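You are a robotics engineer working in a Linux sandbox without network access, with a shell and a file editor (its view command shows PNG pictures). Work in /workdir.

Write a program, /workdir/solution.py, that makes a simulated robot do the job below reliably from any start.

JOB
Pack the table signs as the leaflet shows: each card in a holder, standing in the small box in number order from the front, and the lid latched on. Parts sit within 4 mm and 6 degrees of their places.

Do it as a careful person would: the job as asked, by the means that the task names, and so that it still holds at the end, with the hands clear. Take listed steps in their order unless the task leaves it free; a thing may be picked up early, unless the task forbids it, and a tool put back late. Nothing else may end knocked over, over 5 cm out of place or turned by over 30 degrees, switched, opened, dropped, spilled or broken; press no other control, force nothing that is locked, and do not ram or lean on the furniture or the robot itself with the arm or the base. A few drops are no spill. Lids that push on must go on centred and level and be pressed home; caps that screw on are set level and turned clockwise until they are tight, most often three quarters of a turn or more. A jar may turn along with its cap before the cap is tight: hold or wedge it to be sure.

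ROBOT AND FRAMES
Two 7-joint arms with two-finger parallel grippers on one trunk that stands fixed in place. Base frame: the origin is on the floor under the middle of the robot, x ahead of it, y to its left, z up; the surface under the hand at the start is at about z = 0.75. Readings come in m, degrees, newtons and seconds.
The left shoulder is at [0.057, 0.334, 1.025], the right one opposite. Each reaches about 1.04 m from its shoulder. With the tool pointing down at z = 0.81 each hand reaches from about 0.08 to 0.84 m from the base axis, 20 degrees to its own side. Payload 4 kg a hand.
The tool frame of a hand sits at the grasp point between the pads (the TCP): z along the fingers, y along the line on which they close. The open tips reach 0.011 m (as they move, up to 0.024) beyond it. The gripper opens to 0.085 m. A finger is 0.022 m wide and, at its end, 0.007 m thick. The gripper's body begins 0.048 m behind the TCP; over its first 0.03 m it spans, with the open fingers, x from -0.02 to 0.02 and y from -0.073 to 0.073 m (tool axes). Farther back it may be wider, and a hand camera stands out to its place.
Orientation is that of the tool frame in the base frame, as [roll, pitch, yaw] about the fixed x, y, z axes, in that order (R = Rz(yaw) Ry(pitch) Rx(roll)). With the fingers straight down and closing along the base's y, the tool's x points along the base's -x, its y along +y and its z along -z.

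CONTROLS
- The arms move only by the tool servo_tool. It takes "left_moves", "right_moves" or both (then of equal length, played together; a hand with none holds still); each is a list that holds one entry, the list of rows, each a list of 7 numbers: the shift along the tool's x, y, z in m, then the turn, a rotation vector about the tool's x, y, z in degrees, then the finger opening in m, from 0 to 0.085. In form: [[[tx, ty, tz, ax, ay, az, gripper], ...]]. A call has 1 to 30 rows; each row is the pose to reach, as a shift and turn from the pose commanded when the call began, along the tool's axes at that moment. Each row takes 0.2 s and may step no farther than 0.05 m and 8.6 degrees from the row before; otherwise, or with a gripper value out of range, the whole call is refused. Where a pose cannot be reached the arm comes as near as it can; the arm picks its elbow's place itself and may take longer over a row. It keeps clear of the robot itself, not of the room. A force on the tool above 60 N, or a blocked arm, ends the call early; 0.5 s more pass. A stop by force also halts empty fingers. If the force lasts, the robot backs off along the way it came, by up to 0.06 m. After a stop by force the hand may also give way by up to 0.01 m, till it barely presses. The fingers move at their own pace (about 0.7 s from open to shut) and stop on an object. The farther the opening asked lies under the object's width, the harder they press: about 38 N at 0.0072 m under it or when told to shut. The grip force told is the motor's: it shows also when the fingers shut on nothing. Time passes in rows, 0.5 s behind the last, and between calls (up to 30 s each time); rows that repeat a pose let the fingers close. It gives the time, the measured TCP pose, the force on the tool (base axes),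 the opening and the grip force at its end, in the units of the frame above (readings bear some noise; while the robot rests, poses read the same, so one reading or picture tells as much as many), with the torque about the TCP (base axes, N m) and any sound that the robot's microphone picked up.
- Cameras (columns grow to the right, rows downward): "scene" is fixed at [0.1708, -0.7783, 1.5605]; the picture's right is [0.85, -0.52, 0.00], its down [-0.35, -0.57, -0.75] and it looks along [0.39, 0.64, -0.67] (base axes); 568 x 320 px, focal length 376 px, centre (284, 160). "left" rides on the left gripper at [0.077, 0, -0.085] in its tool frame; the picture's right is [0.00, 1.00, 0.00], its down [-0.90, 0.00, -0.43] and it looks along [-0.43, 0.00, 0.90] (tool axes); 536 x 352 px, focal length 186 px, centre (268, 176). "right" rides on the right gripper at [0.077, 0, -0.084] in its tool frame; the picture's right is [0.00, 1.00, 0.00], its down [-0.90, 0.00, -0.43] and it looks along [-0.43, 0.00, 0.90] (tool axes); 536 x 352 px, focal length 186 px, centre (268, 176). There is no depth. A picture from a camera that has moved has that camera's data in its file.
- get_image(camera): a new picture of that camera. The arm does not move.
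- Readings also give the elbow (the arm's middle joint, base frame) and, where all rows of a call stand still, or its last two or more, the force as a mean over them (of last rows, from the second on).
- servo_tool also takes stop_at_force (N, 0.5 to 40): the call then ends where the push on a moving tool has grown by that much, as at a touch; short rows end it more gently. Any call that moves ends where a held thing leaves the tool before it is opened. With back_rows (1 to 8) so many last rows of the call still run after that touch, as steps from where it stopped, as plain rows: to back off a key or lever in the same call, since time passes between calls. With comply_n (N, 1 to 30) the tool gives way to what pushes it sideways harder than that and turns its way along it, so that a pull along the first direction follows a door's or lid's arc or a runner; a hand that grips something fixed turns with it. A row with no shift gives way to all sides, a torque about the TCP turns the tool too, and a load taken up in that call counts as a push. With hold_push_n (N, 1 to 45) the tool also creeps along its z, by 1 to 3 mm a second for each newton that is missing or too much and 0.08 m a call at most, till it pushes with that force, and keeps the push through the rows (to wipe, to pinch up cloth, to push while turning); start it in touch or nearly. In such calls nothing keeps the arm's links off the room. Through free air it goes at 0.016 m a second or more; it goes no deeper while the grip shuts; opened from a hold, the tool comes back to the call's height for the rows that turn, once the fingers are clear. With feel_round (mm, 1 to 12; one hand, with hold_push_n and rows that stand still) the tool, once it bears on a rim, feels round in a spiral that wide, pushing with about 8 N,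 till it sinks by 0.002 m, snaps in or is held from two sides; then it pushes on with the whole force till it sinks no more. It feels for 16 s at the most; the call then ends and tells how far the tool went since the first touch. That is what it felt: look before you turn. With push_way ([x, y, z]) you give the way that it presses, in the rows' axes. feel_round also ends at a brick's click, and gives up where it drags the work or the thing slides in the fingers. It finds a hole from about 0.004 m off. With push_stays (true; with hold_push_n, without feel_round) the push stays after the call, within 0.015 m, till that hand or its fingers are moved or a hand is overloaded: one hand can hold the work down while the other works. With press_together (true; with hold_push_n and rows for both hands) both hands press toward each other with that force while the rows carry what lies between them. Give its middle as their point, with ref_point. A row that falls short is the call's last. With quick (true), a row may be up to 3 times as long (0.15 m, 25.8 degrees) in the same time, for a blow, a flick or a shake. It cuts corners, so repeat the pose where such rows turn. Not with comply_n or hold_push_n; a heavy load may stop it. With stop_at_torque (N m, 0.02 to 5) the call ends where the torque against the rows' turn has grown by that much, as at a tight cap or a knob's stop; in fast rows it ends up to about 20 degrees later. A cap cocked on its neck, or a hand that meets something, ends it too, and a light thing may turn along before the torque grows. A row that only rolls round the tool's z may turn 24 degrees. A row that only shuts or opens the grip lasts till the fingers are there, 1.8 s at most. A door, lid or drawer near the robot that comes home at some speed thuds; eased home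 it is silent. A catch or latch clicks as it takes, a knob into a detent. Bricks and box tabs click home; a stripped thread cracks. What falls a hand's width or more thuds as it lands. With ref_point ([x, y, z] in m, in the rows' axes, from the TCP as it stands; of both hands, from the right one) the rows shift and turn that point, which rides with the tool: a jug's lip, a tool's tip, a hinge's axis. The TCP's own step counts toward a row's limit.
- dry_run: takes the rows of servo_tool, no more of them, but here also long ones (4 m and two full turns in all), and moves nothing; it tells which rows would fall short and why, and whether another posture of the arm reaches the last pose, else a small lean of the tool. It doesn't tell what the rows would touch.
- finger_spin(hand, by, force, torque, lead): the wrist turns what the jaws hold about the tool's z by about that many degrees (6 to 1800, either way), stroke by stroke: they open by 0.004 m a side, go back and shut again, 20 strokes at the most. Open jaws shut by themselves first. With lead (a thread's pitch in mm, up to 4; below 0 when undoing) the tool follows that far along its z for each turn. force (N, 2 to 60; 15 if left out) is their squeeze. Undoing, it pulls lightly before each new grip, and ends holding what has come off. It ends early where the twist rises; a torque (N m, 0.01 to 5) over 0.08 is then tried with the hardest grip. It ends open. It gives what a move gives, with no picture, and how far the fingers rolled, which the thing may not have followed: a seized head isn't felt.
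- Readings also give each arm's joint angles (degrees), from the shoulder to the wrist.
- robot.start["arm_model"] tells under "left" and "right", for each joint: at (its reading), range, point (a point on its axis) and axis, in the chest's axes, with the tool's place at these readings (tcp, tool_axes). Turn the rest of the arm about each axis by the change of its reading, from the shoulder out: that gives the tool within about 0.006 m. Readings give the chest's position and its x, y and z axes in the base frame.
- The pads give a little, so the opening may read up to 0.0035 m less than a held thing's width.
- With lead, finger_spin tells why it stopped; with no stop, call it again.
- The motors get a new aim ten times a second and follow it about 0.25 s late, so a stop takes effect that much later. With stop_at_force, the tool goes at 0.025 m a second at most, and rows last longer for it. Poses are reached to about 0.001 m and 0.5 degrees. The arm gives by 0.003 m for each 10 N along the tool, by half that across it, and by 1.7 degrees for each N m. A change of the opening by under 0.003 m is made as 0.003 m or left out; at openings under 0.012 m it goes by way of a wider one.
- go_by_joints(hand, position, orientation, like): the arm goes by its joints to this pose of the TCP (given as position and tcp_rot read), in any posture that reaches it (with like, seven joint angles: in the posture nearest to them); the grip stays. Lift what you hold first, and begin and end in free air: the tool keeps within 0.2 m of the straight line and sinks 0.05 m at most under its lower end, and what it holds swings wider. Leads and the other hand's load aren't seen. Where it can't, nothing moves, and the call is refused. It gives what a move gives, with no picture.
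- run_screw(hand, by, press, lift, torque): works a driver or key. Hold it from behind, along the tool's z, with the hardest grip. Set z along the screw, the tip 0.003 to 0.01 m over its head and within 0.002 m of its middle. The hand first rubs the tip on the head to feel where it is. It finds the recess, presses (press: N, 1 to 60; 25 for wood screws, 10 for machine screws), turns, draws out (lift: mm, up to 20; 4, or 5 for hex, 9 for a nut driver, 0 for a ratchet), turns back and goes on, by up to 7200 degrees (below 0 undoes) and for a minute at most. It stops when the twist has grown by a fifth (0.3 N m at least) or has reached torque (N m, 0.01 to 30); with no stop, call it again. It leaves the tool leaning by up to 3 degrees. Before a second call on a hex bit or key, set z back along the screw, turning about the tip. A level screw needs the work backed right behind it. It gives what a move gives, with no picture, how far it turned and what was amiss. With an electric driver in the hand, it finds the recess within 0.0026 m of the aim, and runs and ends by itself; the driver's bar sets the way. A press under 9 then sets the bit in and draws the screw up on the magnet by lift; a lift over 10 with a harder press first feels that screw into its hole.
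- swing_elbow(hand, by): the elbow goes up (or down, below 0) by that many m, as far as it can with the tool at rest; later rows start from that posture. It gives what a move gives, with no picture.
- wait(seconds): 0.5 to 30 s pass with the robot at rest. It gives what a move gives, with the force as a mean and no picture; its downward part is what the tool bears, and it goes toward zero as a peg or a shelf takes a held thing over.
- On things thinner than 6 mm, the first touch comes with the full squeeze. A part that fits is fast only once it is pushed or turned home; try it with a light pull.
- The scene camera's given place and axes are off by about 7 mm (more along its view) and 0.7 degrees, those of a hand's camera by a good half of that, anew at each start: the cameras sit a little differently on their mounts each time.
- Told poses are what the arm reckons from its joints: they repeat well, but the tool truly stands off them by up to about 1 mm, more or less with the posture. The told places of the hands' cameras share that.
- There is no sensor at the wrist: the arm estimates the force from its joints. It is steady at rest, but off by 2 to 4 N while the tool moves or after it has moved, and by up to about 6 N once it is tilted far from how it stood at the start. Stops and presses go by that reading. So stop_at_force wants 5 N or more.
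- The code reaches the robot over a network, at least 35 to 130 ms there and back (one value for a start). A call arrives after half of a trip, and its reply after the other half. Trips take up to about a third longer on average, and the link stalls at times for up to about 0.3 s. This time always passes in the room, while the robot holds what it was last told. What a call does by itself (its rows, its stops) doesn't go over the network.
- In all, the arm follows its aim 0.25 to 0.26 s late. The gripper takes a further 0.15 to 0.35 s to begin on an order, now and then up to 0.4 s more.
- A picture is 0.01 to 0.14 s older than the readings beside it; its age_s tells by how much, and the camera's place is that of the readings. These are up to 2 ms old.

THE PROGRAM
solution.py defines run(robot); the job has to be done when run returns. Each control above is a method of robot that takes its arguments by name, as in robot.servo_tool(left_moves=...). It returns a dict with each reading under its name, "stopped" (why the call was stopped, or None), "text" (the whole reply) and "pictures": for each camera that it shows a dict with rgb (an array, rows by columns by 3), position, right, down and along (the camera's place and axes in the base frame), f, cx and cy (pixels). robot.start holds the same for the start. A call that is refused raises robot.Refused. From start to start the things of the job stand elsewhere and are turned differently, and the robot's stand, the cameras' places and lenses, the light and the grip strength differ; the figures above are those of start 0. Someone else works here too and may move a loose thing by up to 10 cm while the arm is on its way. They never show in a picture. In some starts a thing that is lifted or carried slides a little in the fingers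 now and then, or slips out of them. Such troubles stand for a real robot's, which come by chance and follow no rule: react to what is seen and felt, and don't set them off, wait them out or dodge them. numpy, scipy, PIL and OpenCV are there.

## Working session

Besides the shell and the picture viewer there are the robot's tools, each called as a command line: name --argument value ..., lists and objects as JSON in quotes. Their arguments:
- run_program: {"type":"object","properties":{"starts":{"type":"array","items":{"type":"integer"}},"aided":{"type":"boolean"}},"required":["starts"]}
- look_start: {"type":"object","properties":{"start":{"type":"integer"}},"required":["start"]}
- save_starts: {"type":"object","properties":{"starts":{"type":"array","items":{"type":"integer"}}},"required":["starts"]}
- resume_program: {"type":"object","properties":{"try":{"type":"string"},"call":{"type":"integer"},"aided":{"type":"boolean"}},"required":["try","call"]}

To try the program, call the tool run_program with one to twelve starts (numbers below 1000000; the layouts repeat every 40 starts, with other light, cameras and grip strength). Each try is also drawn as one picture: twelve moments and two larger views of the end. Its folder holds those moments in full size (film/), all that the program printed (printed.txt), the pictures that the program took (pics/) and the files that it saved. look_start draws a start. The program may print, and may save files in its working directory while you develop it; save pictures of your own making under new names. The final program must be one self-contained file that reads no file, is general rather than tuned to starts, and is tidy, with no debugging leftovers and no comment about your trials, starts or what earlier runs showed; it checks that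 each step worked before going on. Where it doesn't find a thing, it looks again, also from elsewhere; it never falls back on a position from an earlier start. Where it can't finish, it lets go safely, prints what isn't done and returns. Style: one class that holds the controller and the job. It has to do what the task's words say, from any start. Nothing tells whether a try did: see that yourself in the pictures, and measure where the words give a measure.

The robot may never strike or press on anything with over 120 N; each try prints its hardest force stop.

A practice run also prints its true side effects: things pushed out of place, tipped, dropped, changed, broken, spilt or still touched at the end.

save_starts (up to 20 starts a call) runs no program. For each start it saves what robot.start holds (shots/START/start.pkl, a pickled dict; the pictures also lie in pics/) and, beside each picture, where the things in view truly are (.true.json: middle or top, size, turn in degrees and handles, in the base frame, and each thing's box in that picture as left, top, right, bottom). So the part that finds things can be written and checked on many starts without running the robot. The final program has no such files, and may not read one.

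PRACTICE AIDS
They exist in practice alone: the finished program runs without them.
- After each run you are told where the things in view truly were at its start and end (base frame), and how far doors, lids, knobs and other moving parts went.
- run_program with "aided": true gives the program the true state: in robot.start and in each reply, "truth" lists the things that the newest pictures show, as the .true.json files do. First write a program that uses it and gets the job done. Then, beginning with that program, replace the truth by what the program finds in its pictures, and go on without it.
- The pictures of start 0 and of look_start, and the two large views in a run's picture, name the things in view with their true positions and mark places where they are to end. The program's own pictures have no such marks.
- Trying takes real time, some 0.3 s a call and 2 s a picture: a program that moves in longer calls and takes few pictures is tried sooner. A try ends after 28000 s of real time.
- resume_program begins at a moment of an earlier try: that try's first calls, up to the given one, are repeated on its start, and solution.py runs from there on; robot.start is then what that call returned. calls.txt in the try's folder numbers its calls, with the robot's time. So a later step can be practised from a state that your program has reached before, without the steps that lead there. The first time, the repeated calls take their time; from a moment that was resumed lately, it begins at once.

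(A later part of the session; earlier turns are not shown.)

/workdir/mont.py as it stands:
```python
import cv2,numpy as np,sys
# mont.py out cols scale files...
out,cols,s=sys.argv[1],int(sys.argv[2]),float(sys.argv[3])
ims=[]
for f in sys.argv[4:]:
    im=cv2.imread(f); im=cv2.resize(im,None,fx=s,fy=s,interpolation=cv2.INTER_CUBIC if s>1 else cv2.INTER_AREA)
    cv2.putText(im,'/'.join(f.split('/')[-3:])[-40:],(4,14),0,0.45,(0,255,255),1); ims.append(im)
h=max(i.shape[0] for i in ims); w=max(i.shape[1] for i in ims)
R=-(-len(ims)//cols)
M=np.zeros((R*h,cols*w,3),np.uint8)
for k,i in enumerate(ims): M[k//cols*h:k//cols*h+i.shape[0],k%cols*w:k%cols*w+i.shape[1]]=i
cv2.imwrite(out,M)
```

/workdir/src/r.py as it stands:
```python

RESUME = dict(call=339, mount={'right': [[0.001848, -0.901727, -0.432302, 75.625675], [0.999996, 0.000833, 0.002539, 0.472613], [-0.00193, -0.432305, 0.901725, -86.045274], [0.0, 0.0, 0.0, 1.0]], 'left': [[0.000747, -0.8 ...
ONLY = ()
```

```bash
cd /workdir; cat src/dev.py; sed -n 236,270p runs/112_start199/calls.txt | cut -c1-220; ls runs/112_start199 | head -30; cat p/k2.py
```

```text
# ---- development only
import pickle, sys
np.set_printoptions(precision=1, suppress=True, linewidth=170)
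LOG = open("log.txt", "w", buffering=1)
JOINTS = open("joints.txt", "w", buffering=1)
def caller(skip=("look", "note", "play", "move", "carry", "travel", "fingers", "<listcomp>", "<genexpr>", "locate", "inspect", "find_box", "refine", "logged", "settle", "missed", "both", "rise", "check_bays", "path")):
    f = sys._getframe(2)
    while f.f_code.co_name in skip: f = f.f_back
    return f.f_code.co_name
def as_frame(t): return shift(t["centre"][0] * 1000, t["centre"][1] * 1000, t["foot_top_z"][0] * 1000) @ turn("z", t["yaw"])
plain_refine = refine
def logged(views, model, pose, spread, kind="pale", **kw):
    fit, q = plain_refine(views, model, pose, spread, kind, **kw)
    if sys._getframe(1).f_code.co_name in ("search", "calibrate", "search_askew", "<listcomp>", "<genexpr>") or tuple(spread[:2]) == (25, 25): return fit, q
    name = next((k for k, v in globals().items() if v is model and k.isupper()), "?")
    key = {"BOX": "small clear", "LID": "lid with", "HOLDER": "holder", "HOLDER_SIDE": "holder", "HOLDER_OUTLINE": "holder", "SHUT_BOX": "small clear"}.get(name, kind + " table")
    if name == "HOLDER" and q < 0.15 or caller() == "find_leaning": return fit, q
    ts = [t for t in getattr(views[-1], "truth", None) or [] if key in t["name"]]
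    s = f"{getattr(views[-1], 'number', 0):3d} {caller():13s} {name:9s} {kind:6s} q {q:.2f} step {offset(fit, pose)}"
    if ts:
        mid = fit @ shift(z={"BOX": 47, "SHUT_BOX": 47, "LID": 19, "HOLDER": 31, "HOLDER_SIDE": 31, "HOLDER_OUTLINE": 31}.get(name, 35))
        t = min(ts, key=lambda t: norm(np.multiply(t["centre"], 1000) - mid[:3, 3]))
        s += f" err {mid[:3, :3].T @ (mid[:3, 3] - np.multiply(t['centre'], 1000))} yaw {(yaw_of(fit) - t['yaw'] + 45) % 90 - 45:.1f} tilt {t['tilt']}"
    print(s, file=LOG)
    return fit, q
refine = logged
plain_latch = latch_angle
def latch_angle(view, box, hand):
    a = plain_latch(view, box, hand)
    print(f"{view.number:3d} latch {hand} {a} true", [t.get("now") for t in view.truth or [] if hand + " latch" in t["name"]], file=LOG)
    return a
class Dev(Packer):
    def __init__(self, robot):
        self.count = self.calls = 0
        if "RESUME" in globals():
            global calibrate
            calibrate = lambda hand: np.array(RESUME["mount"][hand])
            robot.start["pictures"] = {h: {"rgb": h} for h in SIDE}
            super().__init__(robot)
            self.calls = RESUME["call"]
            self.box = np.array(RESUME["box"])
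            self.slots = {k: np.array(v) for k, v in RESUME["slots"].items()}; self.origin = {h: shift(560, 60, TABLE) for h in SIDE}
            self.cards = {k: np.array(v) for k, v in RESUME["cards"].items()}
            self.held = {k: np.array(v) for k, v in RESUME["held"].items() if 0.6 < self.gap(k) < 17}
            self.opening = {h: 0 if h in self.held else min(OPEN, max(0, self.gap(h))) for h in SIDE}
            return
        super().__init__(robot)
        for hand in SIDE: cv2.imwrite(f"v_000_{hand}.png", robot.start["pictures"][hand]["rgb"][..., ::-1])
    def note(self, reply):
        self.calls += 1
        print(self.calls, caller(), *[np.round(reply[h + "_joint angles"]).astype(int) for h in SIDE if h + "_joint angles" in reply], file=JOINTS)
        heard = [l for l in reply["text"].split("\n") if l.startswith("heard")]
        if heard or reply.get("stopped"): print(f"    call {self.calls} t {reply['time_s']} {caller()} {heard} {(reply.get('stopped') or '')[:85]}", file=LOG)
        if caller() == "shut_latches" and "left_force" in reply and norm(reply["left_force"]) > 5: print("    push", self.calls, *[np.r_[(inv(self.box) @ np.r_[reply[h + "_force"], 0])[:3], (inv(self.box) @ shift(*np.multiply(reply[h + "_position"], 1000)) @ turn("xyz", reply[h + "_tcp_rot"]) @ (11, 0, TIP, 1))[1:3]] for h in SIDE], file=LOG)
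        if any("thud" in l for l in heard): print("  thud", caller(), "call", self.calls)
        return super().note(reply)
    def settle(self, hand, goal, stopped, pressing):
        try: super().settle(hand, goal, stopped, pressing)
        finally: self.missed(hand, goal, stopped, pressing)
    def missed(self, hand, goal, stopped, pressing):
        miss = offset(self.pose(hand), goal)
        if not (stopped or pressing) and caller() != "rub" and norm(miss[:3]) > 3: print("  MISS", caller(), hand, miss, attitude(goal), np.round(self.state[hand + "_joint angles"]), "call", self.calls)
    def set_down(self, hand, place, *a):
        height = super().set_down(hand, place, *a)
        print("    set down", offset(self.pose(hand) @ self.held[hand], place), file=LOG)
        if height > 7: print("  high touch", caller(), round(height, 1), "call", self.calls)
        return height
    def look(self, hand):
        view = super().look(hand)
        self.count += 1
        tag = caller()
        view.truth, view.number = self.state.get("truth"), self.count
        cv2.imwrite(f"v_{self.count:03d}_{tag}.png", view.rgb[..., ::-1].astype(np.uint8))
        pickle.dump(dict(hand=hand, tag=tag, call=self.calls, truth=view.truth, mount=self.mount[hand], box=self.box, slots=dict(self.slots), poses={h: self.pose(h) for h in SIDE}, gaps={h: self.gap(h) for h in SIDE}, held=dict(self.held)), open(f"v_{self.count:03d}_{tag}.pkl", "wb"))
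        return view
    def survey(self):
        print(f"SURVEY call {self.calls} t {self.state['time_s']} picture {self.count + 1}", file=LOG)
        if self.calls > 5: print(f"  (call {self.calls}, picture {self.count})")
        super().survey()
    def rescue(self, thing, plan, *a, **k):
        print("  rescue", (inv(self.box) @ thing @ (0, 0, 31, 1))[:3], Rotation.from_matrix(thing[:3, :3]).as_euler("xyz", degrees=True), plan[0], attitude(plan[2]), "call", self.calls, "picture", self.count)
        super().rescue(thing, plan, *a, **k)
    def find_card(self, colour):
        card, q = super().find_card(colour)
        rel = lambda p: (inv(self.box) @ p)[:3].round().astype(int).tolist()
        ts = [t for v in self.overview + self.inspect("right") for t in v.truth or [] if colour + " table" in t["name"]]
        print(f"  askew {q:.2f}", rel(card @ (0, 0, 35, 1)), round(np.degrees(np.arccos(card[2, 2]))), "true", [(rel(np.r_[np.multiply(t["centre"], 1000), 1]), t["tilt"]) for t in ts[-1:]], "call", self.calls, "picture", self.count)
        return card, q
    def right_sign(self):
        print("  right_sign", self.covered, [(c, round(o)) for c, o in self.leaning], "call", self.calls, "picture", self.count)
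        super().right_sign()
    def fingers(self, hand, opening):
        super().fingers(hand, opening)
        if opening == 0: print("    shut", hand, round(self.gap(hand), 1), "call", self.calls, file=LOG)
    def see_flat(self, hand, colour, guess):
        flat = super().see_flat(hand, colour, guess)
        print("  flat", hand, flat[:2, 3], round(yaw_of(flat)), "call", self.calls, "picture", self.count, file=LOG)
        return flat
    def plan_edge(self, flat):
        hand, goal = super().plan_edge(flat)
        print("  edge", self.edge[0, 3].round(), "lane", self.lane()[:2, 3], hand, goal[:2, 3], round(yaw_of(goal)), file=LOG)
        return hand, goal
def run(robot):
    d = globals().get('X', Dev)(robot)
    try: d.run()
    except KeyboardInterrupt: pass
    print("t", d.state["time_s"], "calls", d.calls, "pictures", d.count)
236 394.3 s servo_tool
237 397.1 s servo_tool
238 398.0 s servo_tool
239 400.8 s servo_tool
240 400.9 s get_image
241 401.9 s servo_tool
242 402.8 s servo_tool
243 404.2 s servo_tool
244 405.6 s servo_tool
245 406.9 s servo_tool
246 408.7 s servo_tool
247 408.8 s get_image
248 409.8 s servo_tool
249 409.8 s get_image
250 412.5 s servo_tool
251 412.6 s get_image
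252 417.4 s servo_tool
253 417.5 s get_image
254 422.2 s servo_tool
255 425.1 s servo_tool
256 426.1 s servo_tool
257 429.5 s servo_tool
258 430.5 s servo_tool
259 432.6 s servo_tool
260 432.6 s get_image
261 434.5 s servo_tool
262 434.6 s get_image
263 439.4 s servo_tool
264 439.5 s get_image
265 442.4 s servo_tool
266 442.5 s get_image
267 444.8 s servo_tool
268 444.9 s get_image
269 447.1 s servo_tool
270 447.1 s get_image
calls.txt
film
film.png
joints.txt
log.txt
pics
printed.txt
solution.py
v_000_left.png
v_000_right.png
v_001_survey.pkl
v_001_survey.png
v_002_survey.pkl
v_002_survey.png
v_003_survey.pkl
v_003_survey.png
v_004_survey.pkl
v_004_survey.png
v_005_bay_filled.pkl
v_005_bay_filled.png
v_006_bay_filled.pkl
v_006_bay_filled.png
v_007_lift_holder.pkl
v_007_lift_holder.png
v_008_lift_holder.pkl
v_008_lift_holder.png
v_009_enter_bay.pkl
v_009_enter_bay.png
v_010_bay_filled.pkl
v_010_bay_filled.png
import glob,re,sys,pickle,numpy as np
np.set_printoptions(precision=1,suppress=True)
def rel(d):
    T={t['name'][:9]:t for t in d['truth'] or []}
    if 'lid with ' not in T or 'small cle' not in T: return None
    b,l=T['small cle'],T['lid with ']
    a=np.radians(b['yaw']+90); R=np.array([[np.cos(a),np.sin(a)],[-np.sin(a),np.cos(a)]])
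    return np.r_[R@(np.subtract(l['centre'],b['centre'])[:2]*1000),(l['centre'][2]-.85)*1000,(l['yaw']-b['yaw']+90)%180-90], np.array(b['centre'][:2])*1000, R
for d in sorted(glob.glob('/workdir/runs/*_start*')):
    n=int(d.split('/')[-1][:3])
    if n<int(sys.argv[1]): continue
    try: L=open(d+'/log.txt').read().split('\n')
    except: continue
    if not any('SURVEY call 8 ' in l or 'SURVEY call 9 ' in l for l in L[:2]): continue
    ev=[l for l in L if 'shut_latches' in l and 'call' in l]
    if not ev: continue
    c=int(ev[0].split()[1])
    P=[pickle.load(open(f,'rb')) for f in sorted(glob.glob(d+'/v_*lid_seated.pkl'))]
    try:
        a=rel([p for p in P if p['call']<c][-1]); b=rel([p for p in P if p['call']>c][1])
    except IndexError: continue
    if a is None or b is None: continue
    spike=''.join(l.split('(')[1][0] for l in ev[:3] if 'stopped' in l)
    if spike or abs(b[0]).max()>5 or len(sys.argv)>2: print(d.split('/')[-1],a[0],'->',b[0],'box',a[2]@(b[1]-a[1]),spike)
    else: print('.',end='')
```

View /workdir/runs/112_start199/film.png

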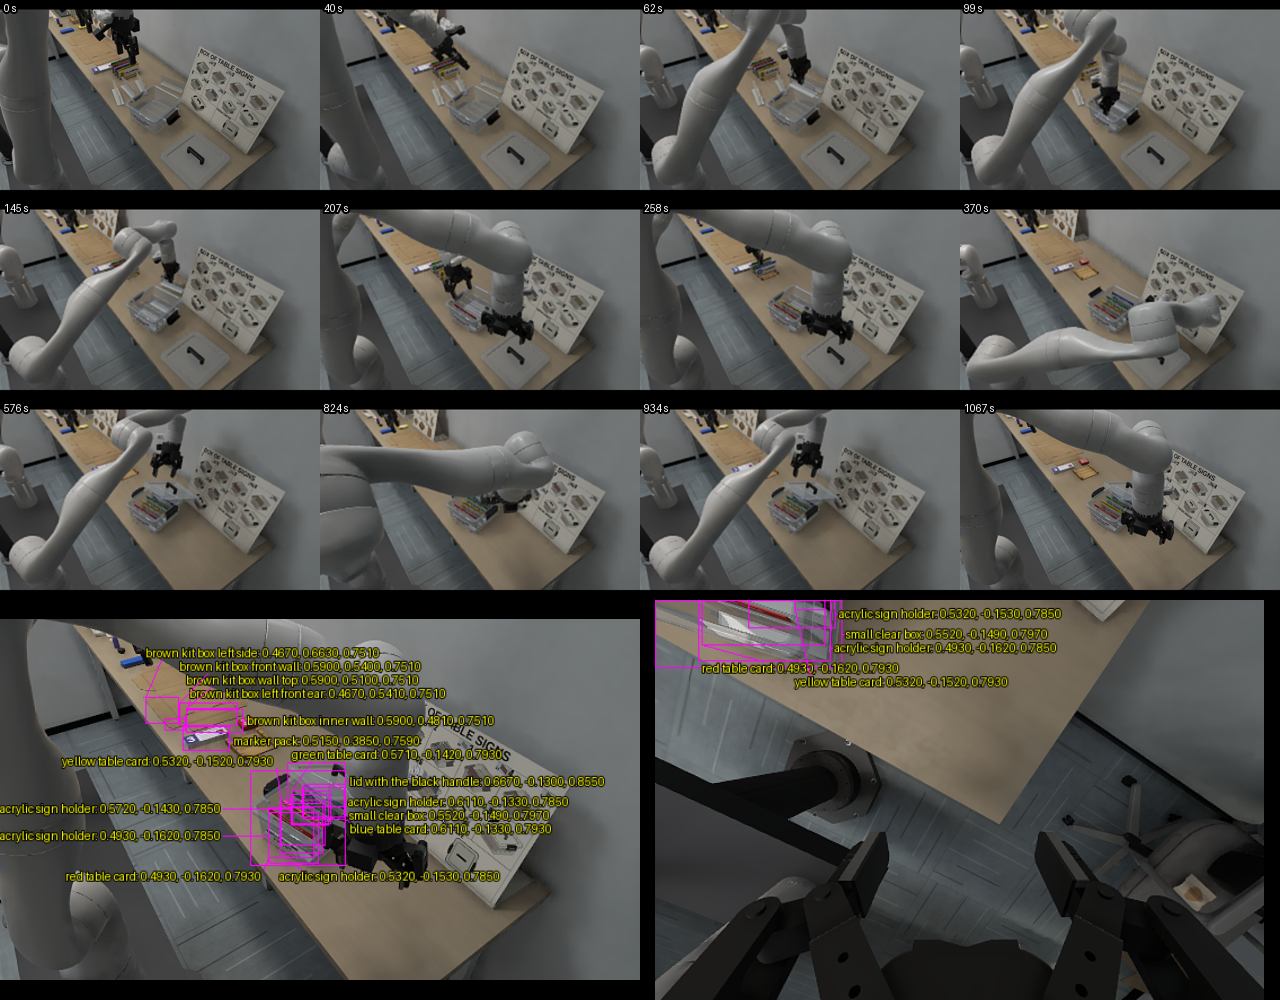

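```bash
cd /workdir; for s in 199 201; do echo == $s; grep -n "put_lid_on\|lid_seated\|push\|shut_latches\|set down\|latch \|take_lid\|SURVEY" runs/112_start$s/log.txt | tail -n +8 | cut -c1-200 | head -48; done; cd p; python k2.py 100
```

```text
== 199
103: 58 see_latch     BOX       pale   q 0.62 step [-0.1 -0.   0.   0.   0.  -0. ] err [-1.8 -0.9 -0.6] yaw -0.3 tilt 0
104: 58 latch left 66 true [68.0]
106: 61 see_latch     BOX       pale   q 0.56 step [ 0.  -0.1  0.   0.   0.  -0. ] err [ 0.3  2.5 -0.2] yaw -0.0 tilt 0
107: 61 latch right 130 true [157.7]
109: 64 see_latch     BOX       pale   q 0.57 step [ 0.  0.  0.  0.  0. -0.] err [-0.1  2.4 -0.2] yaw 0.1 tilt 0
110: 64 latch right 64 true [63.4]
111: 66 lid_seated    LID       pale   q 0.36 step [  0.    4.4 -13.9   6.   -0.8  -1.4] err [288.5 -72.5  73.4] yaw 7.8 tilt 0
112: 67 take_lid      LID       pale   q 0.82 step [-0.1  0.1 -0.6  0.   0.  -0. ] err [ 0.8  0.2 -0.6] yaw -0.5 tilt 0
114: 68 put_lid_on    BOX       pale   q 0.62 step [-0.1  0.4 -0.4  0.   0.   0.1] err [-0.6  0.4 -0.4] yaw -0.1 tilt 0
115: 68 put_lid_on    BOX       pale   q 0.67 step [-0.  -0.  -0.1  0.   0.   0. ] err [-0.3  1.  -0.1] yaw 0.0 tilt 0
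116: 68 put_lid_on    LID       pale   q 0.60 step [ 0.1  0.3 -1.9 -0.  -0.6 -0.3] err [ 0.1  1.  -2.6] yaw -0.6 tilt 0
117:    set down [ 0.5 -0.3  2.5  0.   0.   0.3]
118: 70 lid_seated    LID       pale   q 0.66 step [ 0.3  0.2 -1.1  0.1  0.   0.1] err [1.1 0.9 0.9] yaw 0.4 tilt 0
119: 70 lid_seated    LID       pale   q 0.66 step [ 0.2  0.2 -1.2  0.1  0.   0.1] err [1.1 0.9 0.8] yaw 0.4 tilt 0
120: 71 see_latch     SHUT_BOX  pale   q 0.62 step [-0.1  0.   0.   0.   0.  -0.1] err [0.5 2.6 0. ] yaw 0.4 tilt 0
121: 71 latch right 66 true [63.4]
122: 72 see_latch     SHUT_BOX  pale   q 0.64 step [0.  0.  0.  0.  0.  0.1] err [-0.4  2.2  0. ] yaw 0.2 tilt 0
123: 72 latch left 64 true [68.0]
124:    call 254 t 422.2 shut_latches ['heard: click, click'] 
125:    push 254 [ -2.3  14.2  -2.  109.9  93.6] [  -0.8  -12.4   -1.2 -113.    93.6]
126: 74 lid_seated    LID       pale   q 0.29 step [ -6.    3.6 -11.    4.6   1.9   1. ] err [ 20.3 109.8 -21.5] yaw 21.2 tilt 20
127:SURVEY call 262 t 434.5 picture 75
129: 80 lid_seated    LID       pale   q 0.35 step [  1.    4.3 -13.6   5.6  -1.   -1. ] err [  4.4 110.4 -26.7] yaw 19.2 tilt 20
130:SURVEY call 275 t 459.4 picture 81
132:SURVEY call 288 t 484.3 picture 87
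134: 93 take_lid      LID       pale   q 0.63 step [ 0.   0.  -0.2  0.  -0.  -0.1] err [ 0.5 -0.2  0.1] yaw 0.2 tilt 20
136:SURVEY call 306 t 585.1 picture 94
138:100 take_lid      LID       pale   q 0.65 step [ 0.  -0.2 -0.6  0.  -0.   0.1] err [ 0.7 -0.1 -0. ] yaw -0.1 tilt 19
140:SURVEY call 324 t 653.0 picture 101
142:SURVEY call 337 t 677.9 picture 107
144:SURVEY call 350 t 736.2 picture 113
146:SURVEY call 363 t 791.1 picture 119
148:SURVEY call 376 t 842.8 picture 125
150:131 take_lid      LID       pale   q 0.64 step [ 0.  -0.  -0.3  0.   0.   0. ] err [ 1.2 -0.2  0.1] yaw 0.0 tilt 20
152:SURVEY call 394 t 942.0 picture 132
154:138 take_lid      LID       pale   q 0.67 step [ 0.  -0.1 -0.7 -0.   0.  -0.1] err [ 0.7 -0.2  0.1] yaw -0.1 tilt 19
156:SURVEY call 412 t 1009.9 picture 139
== 201
106: 61 see_latch     BOX       pale   q 0.62 step [-0.   0.1  0.   0.   0.  -0. ] err [ 0.3  0.7 -0.1] yaw -0.2 tilt 0
107: 61 latch left 64 true [66.4]
109: 64 see_latch     BOX       pale   q 0.62 step [ 0.  0.  0.  0.  0. -0.] err [-1.3  3.1 -0.6] yaw 0.0 tilt 0
110: 64 latch right 158 true [157.7]
112: 67 see_latch     BOX       pale   q 0.63 step [-0. -0.  0.  0.  0.  0.] err [-0.6  2.1 -0.4] yaw -0.1 tilt 0
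113: 67 latch right 64 true [64.6]
114: 69 lid_seated    LID       pale   q 0.40 step [ 4.3  0.  -8.5 -3.9 -1.  -0.1] err [292.4  10.4  70.1] yaw -6.9 tilt 0
115: 70 take_lid      LID       pale   q 0.86 step [-0.2  0.  -1.   0.   0.   0.2] err [ 0.5  0.5 -1. ] yaw -0.0 tilt 0
117: 71 put_lid_on    BOX       pale   q 0.61 step [ 0.1  0.1 -0.7  0.   0.  -0.2] err [-0.7 -0.5 -0.7] yaw -0.0 tilt 0
118: 71 put_lid_on    BOX       pale   q 0.66 step [ 0.1  0.1 -0.1  0.   0.   0. ] err [-0.8  0.3 -0.1] yaw 0.0 tilt 0
119: 71 put_lid_on    LID       pale   q 0.65 step [-0.7  0.2  0.9 -0.   1.  -0.4] err [0.6 0.2 0. ] yaw 0.0 tilt 0
120:    set down [ 0.4 -0.3  2.9 -0.1  0.  -0.2]
121: 73 lid_seated    LID       pale   q 0.66 step [ 0.   0.1 -1.   0.1  0.2  0. ] err [0.2 0.4 1. ] yaw -0.2 tilt 0
122: 73 lid_seated    LID       pale   q 0.66 step [ 0.   0.1 -0.9  0.1  0.2  0. ] err [0.3 0.4 1.1] yaw -0.2 tilt 0
123: 74 see_latch     SHUT_BOX  pale   q 0.60 step [ 0. -0.  0.  0.  0.  0.] err [-0.   1.7  0. ] yaw -0.7 tilt 0
124: 74 latch right 62 true [64.6]
125: 75 see_latch     SHUT_BOX  pale   q 0.65 step [ 0.  0.  0.  0.  0. -0.] err [ 1.  -0.1  0. ] yaw -0.7 tilt 0
126: 75 latch left 68 true [66.4]
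127:    push 273 [ -1.2  17.    0.2 117.3  90.6] [  -1.   -18.4   -1.6 -117.2   90.7]
128:    push 274 [ -0.4  21.    0.2 117.1  90. ] [  -1.8  -22.1   -1.8 -117.1   90.9]
129:    push 275 [ -2.   25.1   1.4 116.7  89.9] [  -2.1  -26.4   -1.5 -117.2   90.4]
130:    push 276 [ -1.8  29.5   1.3 116.5  90.1] [  -2.7  -30.4   -0.3 -117.    89.9]
131:    push 277 [ -2.7  35.3   1.9 116.   90.4] [  -2.8  -33.4    2.7 -117.3   89.9]
132:    push 278 [ -3.4  37.7   2.5 115.9  89.9] [  -2.7  -35.4    5.1 -117.2   89.4]
133:    call 279 t 499.2 shut_latches [] stopped in row 2 (left hand): the arm was blocked; the commanded pose is now the meas
134: 77 lid_seated    LID       pale   q 0.63 step [ 2.  -0.   4.4  2.1  2.1 -1.8] err [ 1.3  1.6 -0.6] yaw -0.3 tilt 3
135:SURVEY call 287 t 511.9 picture 78
137: 83 lid_seated    LID       pale   q 0.67 step [-2.5  0.1  4.9  2.4  2.1 -1. ] err [ 1.   0.8 -0.1] yaw -0.1 tilt 3
138:SURVEY call 300 t 535.5 picture 84
140: 90 take_lid      LID       pale   q 0.79 step [-0.1  0.1 -0.9 -0.  -0.   0.1] err [ 0.7  0.7 -1. ] yaw -0.0 tilt 3
143:    set down [ 0.  -0.7 -1.2 -0.   0.1  0.1]
144:SURVEY call 329 t 609.1 picture 93
148:101 see_latch     BOX       pale   q 0.61 step [ 0. -0.  0.  0.  0.  0.] err [0.4 0.5 0. ] yaw -0.3 tilt 0
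149:101 latch left 20 true [24.7]
151:104 see_latch     BOX       pale   q 0.64 step [-0.  -0.1  0.   0.   0.   0. ] err [-0.   2.   0.1] yaw -0.1 tilt 0
152:104 latch left 60 true [62.3]
154:107 see_latch     BOX       pale   q 0.59 step [ 0.  0.  0.  0.  0. -0.] err [-1.1  2.3 -0.4] yaw -0.1 tilt 0
155:107 latch right 26 true [28.4]
157:110 see_latch     BOX       pale   q 0.66 step [-0. -0.  0.  0.  0.  0.] err [-1.1  2.  -0.3] yaw 0.1 tilt 0
158:110 latch right 60 true [60.5]
159:112 lid_seated    LID       pale   q 0.33 step [-1.3 -0.5 -8.9 -4.5 -0.4  0.3] err [290.   12.2  73.3] yaw -9.2 tilt 0
160:113 take_lid      LID       pale   q 0.84 step [-0.2  0.  -1.6  0.   0.   0.2] err [-0.2  0.9 -1.6] yaw -0.0 tilt 0
162:114 put_lid_on    BOX       pale   q 0.64 step [ 0.1  0.  -0.3  0.   0.   0. ] err [-0.9  0.7 -0.3] yaw -0.0 tilt 0
163:114 put_lid_on    BOX       pale   q 0.67 step [ 0.1  0.  -0.5  0.   0.   0.1] err [-1.1  1.7 -0.5] yaw 0.2 tilt 0
164:114 put_lid_on    LID       pale   q 0.66 step [ 0.4  0.2  1.3 -0.   0.7 -0. ] err [1.6 1.1 0.2] yaw -0.1 tilt 0
165:    set down [-0.2  0.4  2.3  0.  -0.   0.2]
166:116 lid_seated    LID       pale   q 0.71 step [ 0.1  0.2 -1.6  0.2  0.2  0.4] err [1.4 1.3 0.4] yaw 0.7 tilt 0
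167:116 lid_seated    LID       pale   q 0.71 step [ 0.   0.1 -1.6  0.1  0.2  0.4] err [1.4 1.3 0.4] yaw 0.7 tilt 0
.108_start170 [ 0.1 -1.   0.   0. ] -> [-72.3 178.5 -31.   24. ] box [ 4.1 -0.6] l
......108_start178 [0.7 1.2 0.  1. ] -> [0. 0. 0. 0.] box [4.8 5.4] r
...111_start182 [ 0.  0.  0. -1.] -> [-0.9 -1.1  0.   0. ] box [ 8.  -0.9] l
.....111_start188 [1.  0.1 0.  0. ] -> [-1.1  0.9  0.   0. ] box [6.9 0.9] l
.....112_start194 [-1.  0.  0.  0.] -> [-1.  1.  0. -1.] box [ 3.9 -3.1] l
....112_start199 [1.2 0.7 0.  0. ] -> [116.4  -8.4   4.  -20. ] box [0. 0.] 
112_start201 [0. 0. 0. 0.] -> [2.7 3.3 7.  0. ] box [ 9.1 -1.4] lr
...
```

```bash
cd /workdir; ls runs/112_start199/v_07*.png runs/112_start199/v_08*.png runs/112_start199/v_09*.png | xargs -n1 basename | tr '\n' ' '; python mont.py v/a.png 3 1 runs/112_start199/v_07[0-8]*.png
```

```text
v_070_lid_seated.png v_071_see_latch.png v_072_see_latch.png v_073_lid_seated.png v_074_lid_seated.png v_075_survey.png v_076_survey.png v_077_survey.png v_078_survey.png v_079_lid_seated.png v_080_lid_seated.png v_081_survey.png v_082_survey.png v_083_survey.png v_084_survey.png v_085_find_lid.png v_086_find_lid.png v_087_survey.png v_088_survey.png v_089_survey.png v_090_survey.png v_091_find_lid.png v_092_find_lid.png v_093_take_lid.png v_094_survey.png v_095_survey.png v_096_survey.png v_097_survey.png v_098_find_lid.png v_099_find_lid.png 
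```

```bash
cd /workdir; cat rs.py mk.sh; ls src; for x in 22 23 27; do echo "== $x"; cat src/x$x.py; done; cd p; python k2.py 60 | tail -40
```

```text
"""rs.py RUN CALL [ONLY colours]: writes src/r.py with what the program knew at that call."""
import sys, glob, pickle
sys.path.insert(0, 'src')
from main import shift, turn, BAYS
run, call = sys.argv[1], int(sys.argv[2])
ds = [pickle.load(open(f, 'rb')) for f in sorted(glob.glob(f'runs/{run}/v_*.pkl'))]
mount = {d['hand']: d['mount'].round(6).tolist() for d in ds}
past = [d for d in ds if d['call'] <= call] or ds[:1]
d = past[-1]
last = {t['name'].split()[0]: t for e in past for t in e['truth'] or [] if 'table card' in t['name']}
cards = {k: shift(t['centre'][0] * 1000, t['centre'][1] * 1000, 756) @ turn('z', t['yaw']) for k, t in last.items() if t['tilt'] < 9 and abs(t['centre'][2] - .791) < .0015 and abs(t['yaw']) < 45}
L = lambda m: {k: v.round(6).tolist() for k, v in m.items()}
open('src/r.py', 'w').write(f"\nRESUME = dict(call={call}, mount={mount}, box={None if d['box'] is None else d['box'].round(6).tolist()}, slots={L(d['slots'])}, held={L(d['held'])}, cards={L(cards)})\nONLY = {tuple(sys.argv[3:])}\n")
print(d['tag'], d['call'], list(d['slots']), list(d['held']), list(cards))
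cd /workdir; cat src/main.py src/dev.py $@ > solution.py; (cd /tmp; python -c "import sys; sys.path.insert(0,'/workdir'); import solution") && echo built; date
dev.py
main.py
main_v1.py
main_v2.py
main_v3a.py
main_v3b.py
main_v3c.py
main_v3d.py
main_v3e.py
main_v3f.py
main_v3g.py
main_v3h.py
peek.py
r.py
x1.py
x10.py
x11.py
x12.py
x13.py
x14.py
x15.py
x16.py
x17.py
x18.py
x19.py
x2.py
x20.py
x21.py
x22.py
x23.py
x24.py
x25.py
x26.py
x27.py
x28.py
x3.py
x4.py
x5.py
x6.py
x7.py
x8.py
x9.py
== 22
class X(Dev):
    def filling(self):
        self.lid = LIDPLACE
        self.lid_seated(); print("leaning", self.leaning, self.covered)
        return []
== 23
LIDPLACE = shift(510, -432, TABLE) @ turn('z', 2)
== 27
class X(Dev):
    def run(self):
        self.latches = {"left": 65, "right": 65}
        print(self.close())
        for hand in SIDE: self.park(hand)
..073_start121 [-0.9 -1.1  0.   0. ] -> [-1.1  0.9  0.   0. ] box [ 2.1 -0.9] l
073_start122 [-0.4 -2.2  0.   0. ] -> [0.7 1.2 0.  0. ] box [4.1 0.2] r
.......074_start125 [ 1. -1.  0.  0.] -> [-1. -0.  0.  0.] box [ 5.  -1.9] l
074_start128 [1.  0.2 0.  0. ] -> [1.  0.2 0.  1. ] box [5.9 1.1] r
......074_start138 [ 0.5 -1.9  0.   0. ] -> [ 0.3 -1.   0.   0. ] box [ 2.2 -0.4] l
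...............098_start155 [0. 0. 0. 0.] -> [0. 2. 0. 0.] box [ 5.  -1.9] l
..098_start158 [0. 0. 0. 0.] -> [ 84.4   2.1  11.  -25. ] box [ 0.9 -1.1] 
..108_start170 [ 0.1 -1.   0.   0. ] -> [-72.3 178.5 -31.   24. ] box [ 4.1 -0.6] l
......108_start178 [0.7 1.2 0.  1. ] -> [0. 0. 0. 0.] box [4.8 5.4] r
...111_start182 [ 0.  0.  0. -1.] -> [-0.9 -1.1  0.   0. ] box [ 8.  -0.9] l
.....111_start188 [1.  0.1 0.  0. ] -> [-1.1  0.9  0.   0. ] box [6.9 0.9] l
.....112_start194 [-1.  0.  0.  0.] -> [-1.  1.  0. -1.] box [ 3.9 -3.1] l
....112_start199 [1.2 0.7 0.  0. ] -> [116.4  -8.4   4.  -20. ] box [0. 0.] 
112_start201 [0. 0. 0. 0.] -> [2.7 3.3 7.  0. ] box [ 9.1 -1.4] lr
...
```

View /workdir/v/a.png

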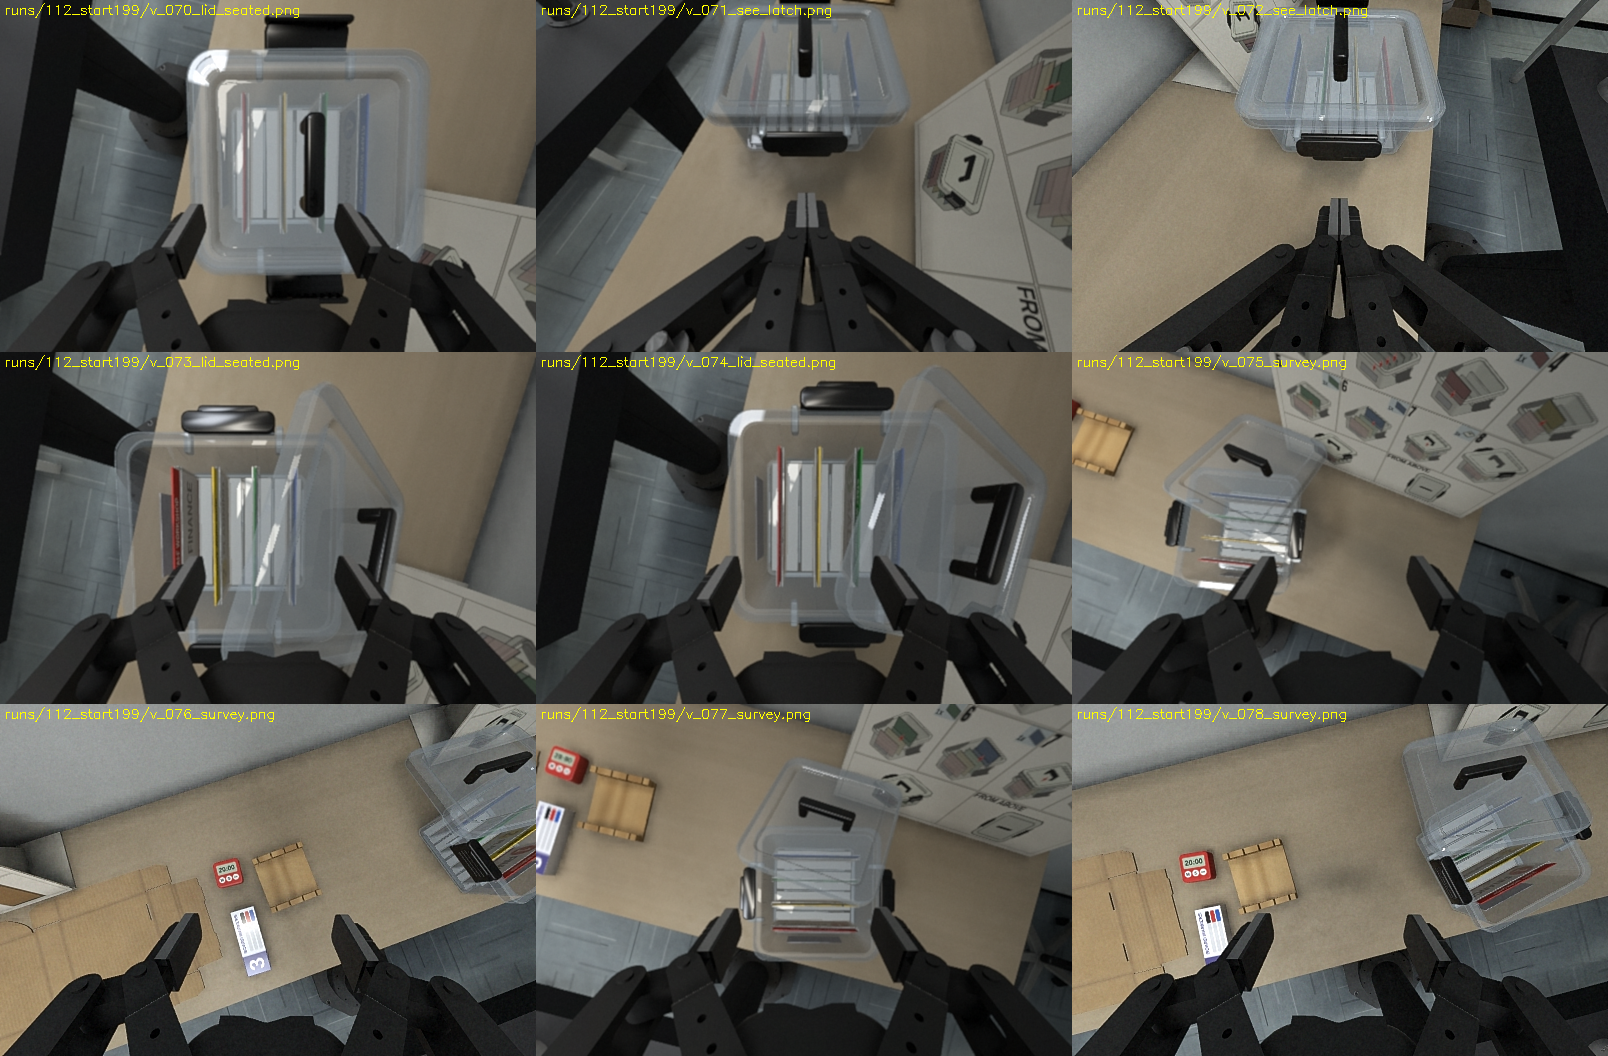

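```bash
cd /workdir; for x in 19 20 21 24 25 26 28; do echo "== $x"; cat src/x$x.py | head -60; done; ls runs | tail -75 | tr '\n' ' '
```

```text
== 19
class X(Dev):
    def tell(self):
        self.look("right")
        T = self.state["truth"]
        now = {t["name"][:9]: np.r_[np.multiply(t["centre"], 1000), t.get("yaw") or 0] for t in T if "lid w" in t["name"] or "table card" in t["name"] or "small clear" in t["name"]}
        old, self.was = getattr(self, "was", now), now
        box = now["small cle"] - old["small cle"]
        rel = max(np.abs(now[k] - old[k] - box)[:3].max() for k in now if k in old and k[:3] != "lid")
        self.truebox = facing(shift(*now["small cle"][:2], TABLE) @ turn("z", now["small cle"][3] + 90), 0)
        lid = inv(self.truebox) @ np.r_[now["lid with "][:3], 1]
        self.lidtext = f"({lid[0]:.0f},{lid[1]:.0f},{lid[2] - 100:.0f})"
        return f"<{box[0]:.0f},{box[1]:.0f},{box[2]:.0f};{rel:.0f}>" if np.abs(box[:3]).max() > 1.2 or rel > 1.2 else "."
    def run(self):
        self.tell()
        for rep in range(10):
            self.carry("right", shift(z=35) @ self.lid_seat())
            h = self.set_down("right", self.lid_seat()); f = self.force("right")
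            a = self.tell() + self.lidtext
            self.note(self.robot.wait(seconds=1)); b = self.tell()
            self.fingers("right", 40); c = self.tell() + self.lidtext
            self.fingers("right", 0); d = self.tell()
            print(f"{h:.1f} {f} down {a} wait {b} open {c} shut {d}")
            if "<" in a + b + c + d: self.box = self.truebox
== 20
    def run(self):
        self.tell(); out = []
        self.carry("right", shift(z=35) @ self.lid_seat())
        for d in OFFS:
            self.carry("right", shift(z=3) @ self.lid_seat(), step=10)
            self.carry("right", shift(z=3) @ self.lid_seat() @ shift(*d[:2]) @ turn("z", d[2]))
            h = self.set_down("right", self.lid_seat() @ shift(*d[:2]) @ turn("z", d[2]))
            a = self.tell() + self.lidtext
            self.fingers("right", 40); c = self.tell() + self.lidtext
            self.note(self.robot.wait(seconds=1)); b = self.tell()
            lid = [t for t in self.state["truth"] if "lid w" in t["name"]][0]
            lid = facing(shift(lid["centre"][0] * 1000, lid["centre"][1] * 1000, self.lid_seat()[2, 3]) @ turn("z", lid["yaw"] + 90), 0) @ turn("z", yaw_of(SEAT))
            self.fingers("right", 0); e = self.tell()
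            self.box = self.truebox
            self.held["right"] = inv(self.pose("right")) @ facing(lid, yaw_of(self.lid_seat()))
            print(d, f"{h:.0f} down {a} open {c} wait {b} shut {e}")
OFFS = [(0, -3, 0), (0, 3, 0), (3, 0, 0), (-3, 0, 0), (0, 0, 1.5), (0, 0, -1.5), (0, 0, 0)] * 2
== 21
class X(Dev):
    def m(self):
        o = offset(self.carried("right"), self.lid_seat())
        return "(%5.1f %5.1f %5.2f z%4.1f)" % (o[0], o[1], o[5], o[2])
    def run(self):
        seat = self.lid_seat() @ shift(z=25)
        for rep in range(8):
            self.carry("right", seat @ shift(*random.uniform(-80, 80, 2), 60) @ turn("z", random.uniform(-20, 20)))
            self.carry("right", seat @ shift(z=45)); s = self.m()
            for z in (35, 18, 10, 4, 0):
                self.carry("right", seat @ shift(z=z), step=5, stop_at_force=6); s += self.m()
            print("A", s)
        for rep in range(8):
            self.carry("right", seat @ shift(*random.uniform(-80, 80, 2), 60) @ turn("z", random.uniform(-20, 20)))
            self.carry("right", seat @ shift(z=45)); s = self.m()
            for z in (35, 18, 10, 4, 0):
                self.aim["right"] = self.pose("right")
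                self.carry("right", seat @ shift(z=z), step=5, stop_at_force=6); s += self.m()
            print("B", s)
== 24
class X(Dev):
    def tell(self):
        self.look("left")
        T = self.state["truth"]
        get = lambda k: [t for t in T if k in t["name"]]
        b, l = get("small clear")[0], get("lid w")[0]
        print("box", b["centre"], b["yaw"], "lid", l["centre"], l["yaw"], l["tilt"], [(t["name"][:2], round(t["now"])) for t in get("latch")])
    def run(self):
        self.covered = True
        both = lambda points: self.play({hand: [self.beside(hand, *point) for point in points] for hand in SIDE}, pressing=True)
        under = [(170, 90), (155, 72), (140, 60), (130, 54), (130, 54)]
        swing = [self.under_latch(angle, 29.5) for angle in range(105, 40, -10)] + [(121, 89), (116, 92.5)]
        stroke = under + swing + [(y, 94) for y in range(113, 102, -2)]
        both(stroke[:N]); print(N, stroke[N - 1], self.clicks); self.tell()
N = 20
== 25
class X(Dev):
    def tell(self):
        self.look("left")
        T = self.state["truth"]
        now = {t["name"][:9]: np.r_[np.multiply(t["centre"], 1000), t.get("yaw") or 0] for t in T if "lid w" in t["name"] or "table card" in t["name"] or "small clear" in t["name"]}
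        old, self.was = getattr(self, "was", now), now
        box = now["small cle"] - old["small cle"]
        self.rel = max([np.abs(now[k] - old[k] - box)[:3].max() for k in now if k in old and k[:3] != "lid"])
        self.tilt = max([t["tilt"] for t in T if "table card" in t["name"]] + [0])
        self.ang = [next((round(t["now"]) for t in T if h + " latch" in t["name"]), -1) for h in SIDE]
        self.box = facing(shift(*now["small cle"][:2], TABLE) @ turn("z", now["small cle"][3] + 90), 0)
        self.off = (inv(self.box) @ np.r_[now["lid with "][:3], 1])[:3] - (0, 0, 100) if "lid with " in now else np.full(3, 99)
        self.thrown = bool(np.abs(self.off).max() > 5)
        return f"{norm(box[:2]):.0f}/{self.rel:.0f}" + "T" * self.thrown + "L" * bool(self.tilt > 6)
    def note(self, reply):
        self.hard = getattr(self, "hard", 0) + ("limit" in (reply.get("stopped") or ""))
        return super().note(reply)
    def missed(self, *a): pass
    def beside(self, hand, y, z, lean=50):
        return self.box @ shift(0, y * SIDE[hand], z) @ tool(-90 * SIDE[hand], lean) @ shift(-11, 0, -TIP)
    def both(self, points, **k):
        return self.play({hand: [self.beside(hand, *point) for point in points] for hand in SIDE}, pressing=True, **k)
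    def open_both(self):
        self.play({h: self.path(h, [self.beside(h, 130, 130, 40), self.beside(h, 58, 125, 30)], 15) [:0] + [from_attitude(v) for v in np.r_[np.linspace(attitude(self.aim[h]), attitude(self.beside(h, 125, 135, 35)), 5)[1:], np.linspace(attitude(self.beside(h, 125, 135, 35)), attitude(self.beside(h, 58, 125, 30)), 4)[1:]]] for h in SIDE}, pressing=True)
        for hand in SIDE:
            other = OTHER[hand]
            self.move(other, self.beside(other, 56, 125, 30), self.beside(other, 56, 106, 30), step=8, pressing=True)
            self.play({other: [self.aim[other]] * 3}, pressing=True, hold_push_n=22, push_way=(-self.aim[other][2, :3]).tolist(), push_stays=True)
            self.aim[other] = self.pose(other)
            if DEBUG: print(other, self.force(other), (inv(self.box) @ self.pose(other) @ (-11, 0, TIP, 1))[1:3])
            self.play({hand: [self.beside(hand, y, z, 30) for y, z in [(58, 125), (62, 112), (66, 109)] + [(y, 109) for y in range(72, 107, 3)] + [(104, 116), (100, 130), (80, 130)]]}, pressing=True)
        self.move("left", self.beside("left", 56, 130, 30), step=10, pressing=True)
        self.play({h: [from_attitude(v) for v in np.linspace(attitude(self.aim[h]), attitude(self.beside(h, 185, 125)), 6)[1:]] for h in SIDE}, pressing=True)
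    def stroke(self, v):
        rest = {hand: self.force(hand) for hand in SIDE}
        self.both([(185, 115)]) if 0 else self.play({h: [from_attitude(v) for v in np.linspace(attitude(self.aim[h]), attitude(self.beside(h, 185, 115)), 4)[1:]] for h in SIDE}, pressing=True)
        self.clicks = self.hard = 0
        for stroke in STROKES[v](self):
            if not self.both(stroke) or self.clicks >= 2 or max(norm(self.force(hand) - rest[hand]) for hand in SIDE) > 46:
                break
        self.play({hand: [shift(*self.box[:2, 1] * SIDE[hand] * back) @ self.aim[hand] for back in range(4, 49, 4)] for hand in SIDE}, pressing=True)
    def run(self):
        self.covered = True; out = {v: [] for v in STROKES}
        self.tell()
        for rep in range(REPS):
            v = list(STROKES)[rep % len(STROKES)]
            self.stroke(v); out[v].append(self.tell() + "S" * self.hard + "?" * bool(max(self.ang) > 2))
            if self.thrown: print("thrown in stroke", v, rep, "call", self.calls); break
            self.open_both(); s = self.tell()
            if self.thrown or min(self.ang) < 40 and min(self.ang) >= 0: print("open", s, self.ang, rep, "call", self.calls)
            if self.thrown: break
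        for v in out: print(v, " ".join(out[v]))
UNDER = [(170, 90), (155, 72), (140, 60), (130, 54), (130, 54)]
def later(y0): return [[(y + 2, 94), (y, 94)] for y in range(y0, 74, -4)]
def V0(s): return [UNDER + [s.under_latch(a, 29.5) for a in range(105, 40, -10)] + [(121, 89), (116, 92.5)] + [(y, 94) for y in range(113, 102, -2)]] + later(99)
STROKES = dict(V0=V0); REPS = 6; DEBUG = 1
== 26
class X(Dev):
    def tell(self):
        if not self.fresh: self.look("right")
        T = self.state["truth"]
        now = {t["name"][:9]: np.r_[np.multiply(t["centre"], 1000), t.get("yaw") or 0] for t in T if "lid w" in t["name"] or "table card" in t["name"] or "small clear" in t["name"]}
        old, self.was = getattr(self, "was", now), now
        box = now["small cle"] - old["small cle"]
        rel = max([np.abs(now[k] - old[k] - box)[:3].max() for k in now if k in old and k[:3] != "lid"])
        self.true = facing(shift(*now["small cle"][:2], TABLE) @ turn("z", now["small cle"][3] + 90), 0)
        self.truelid = now.get("lid with ")
        self.off = (inv(self.true) @ np.r_[now["lid with "][:3], 1])[:3] - (0, 0, 100) if "lid with " in now else np.full(3, 99)
        return norm(box[:2]), rel
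    fresh = False
    def missed(self, *a): pass
    def set_down(self, hand, place, *a): return Packer.set_down(self, hand, place, *a)
    def run(self):
        self.covered = True; self.lid = LIDPLACE
        self.park("left"); self.lid_seated()
        self.travel("right", self.lid_seat() @ shift(z=45) @ pinch(11, 0), opening=40)
        self.tell(); out = {c: [] for c in CONDITIONS}
        for rep in range(REPS):
            name = list(CONDITIONS)[rep % len(CONDITIONS)]; d, method = CONDITIONS[name]
            try:
                lid = facing(shift(*self.truelid[:2], TABLE + 81) @ turn("z", self.truelid[3]), 90)
                self.move("right", lid @ pinch(11, 0), step=15)
                self.grasp("right", lid, 15.6)
                self.held["right"] = inv(pinch(11, 0)) @ shift(offset(lid @ pinch(11, 0), self.pose("right"))[0])
                self.move("right", shift(z=45) @ self.aim["right"], step=15)
                self.box = self.true
                self.find_box([self.look("right")]); self.fresh = True; a = self.tell(); self.fresh = False
                if max(a) > 2.5: print("lift", rep, a)
                self.carry("right", shift(z=35) @ self.lid_seat())
                sign = random.choice((-1, 1), 3)
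                place = shift(0.45, 0.95) @ self.lid_seat() @ shift(*(sign * d)[:2]) @ turn("z", sign[2] * d[2])
                method(self, place)
                jump = norm(offset(self.carried("right"), place)[:2])
                self.release("right", 40, 45)
            except RuntimeError as e:
                print("err", rep, e); self.held.clear(); jump = 0
            b, r = self.tell(); thrown = bool(np.abs(self.off).max() > 5)
            kick = b > 2.5 or r > 2.5 or thrown or jump > 3
            out[name].append((kick, f"[{b:.0f},{r:.0f},j{jump:.0f}" + "T" * thrown + f" @{self.off[0]:.0f},{self.off[1]:.0f}]", self.off[:2]))
            if thrown:
                self.overview = []; self.covered = False
                if not self.persist(self.lid_seated, self.put_lid_on): break
                self.travel("right", self.lid_seat() @ shift(z=45) @ pinch(11, 0), opening=40); self.tell()
        for c, v in out.items():
            print(c, sum(k for k, *_ in v), "of", len(v), *[s for k, s, _ in v if k], "rms", np.sqrt(np.mean([o ** 2 for *_, o in v if abs(o).max() < 5], 0)))
def press(s, place): s.carry("right", shift(z=20) @ place, step=10); s.seat("right", place)
def drop(s, place): s.carry("right", shift(z=20) @ place, step=10); s.carry("right", shift(z=3) @ place, step=5, stop_at_force=6)
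CONDITIONS = {"c-press": ((0, 0, 0), press), "c-drop": ((0, 0, 0), drop), "d-press": ((1.6, 1.6, 0), press), "d-drop": ((1.6, 1.6, 0), drop), "y-press": ((0, 0, 1), press), "y-drop": ((0, 0, 1), drop)}
REPS = 120
== 28
class X(Dev):
    def run(self):
        self.latches = {"left": 8, "right": 6}; self.covered = True; self.clicks = 1; self.lid = shift(690, -400, TABLE)
        print(self.close())
        for hand in SIDE: self.park(hand)
090_start146 090_start147 090_start148 090_start149 090_start150 090_start151 091_start147 092_start147 093_start147 094_start142 095_start147 096_start147 097_start147 098_start152 098_start153 098_start154 098_start155 098_start156 098_start157 098_start158 098_start159 099_start158 100_start158 101_start158 102_start158 103_start158 104_start158 105_start158 106_start160 106_start161 106_start162 106_start163 106_start164 106_start165 106_start166 106_start167 106_start168 106_start169 107_start160 108_start170 108_start171 108_start172 108_start173 108_start174 108_start175 108_start176 108_start177 108_start178 108_start179 109_start171 110_start171 111_start180 111_start181 111_start182 111_start183 111_start184 111_start185 111_start186 111_start187 111_start188 111_start189 111_start190 111_start191 112_start192 112_start193 112_start194 112_start195 112_start196 112_start197 112_start198 112_start199 112_start201 112_start202 112_start203 112_start204 
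```

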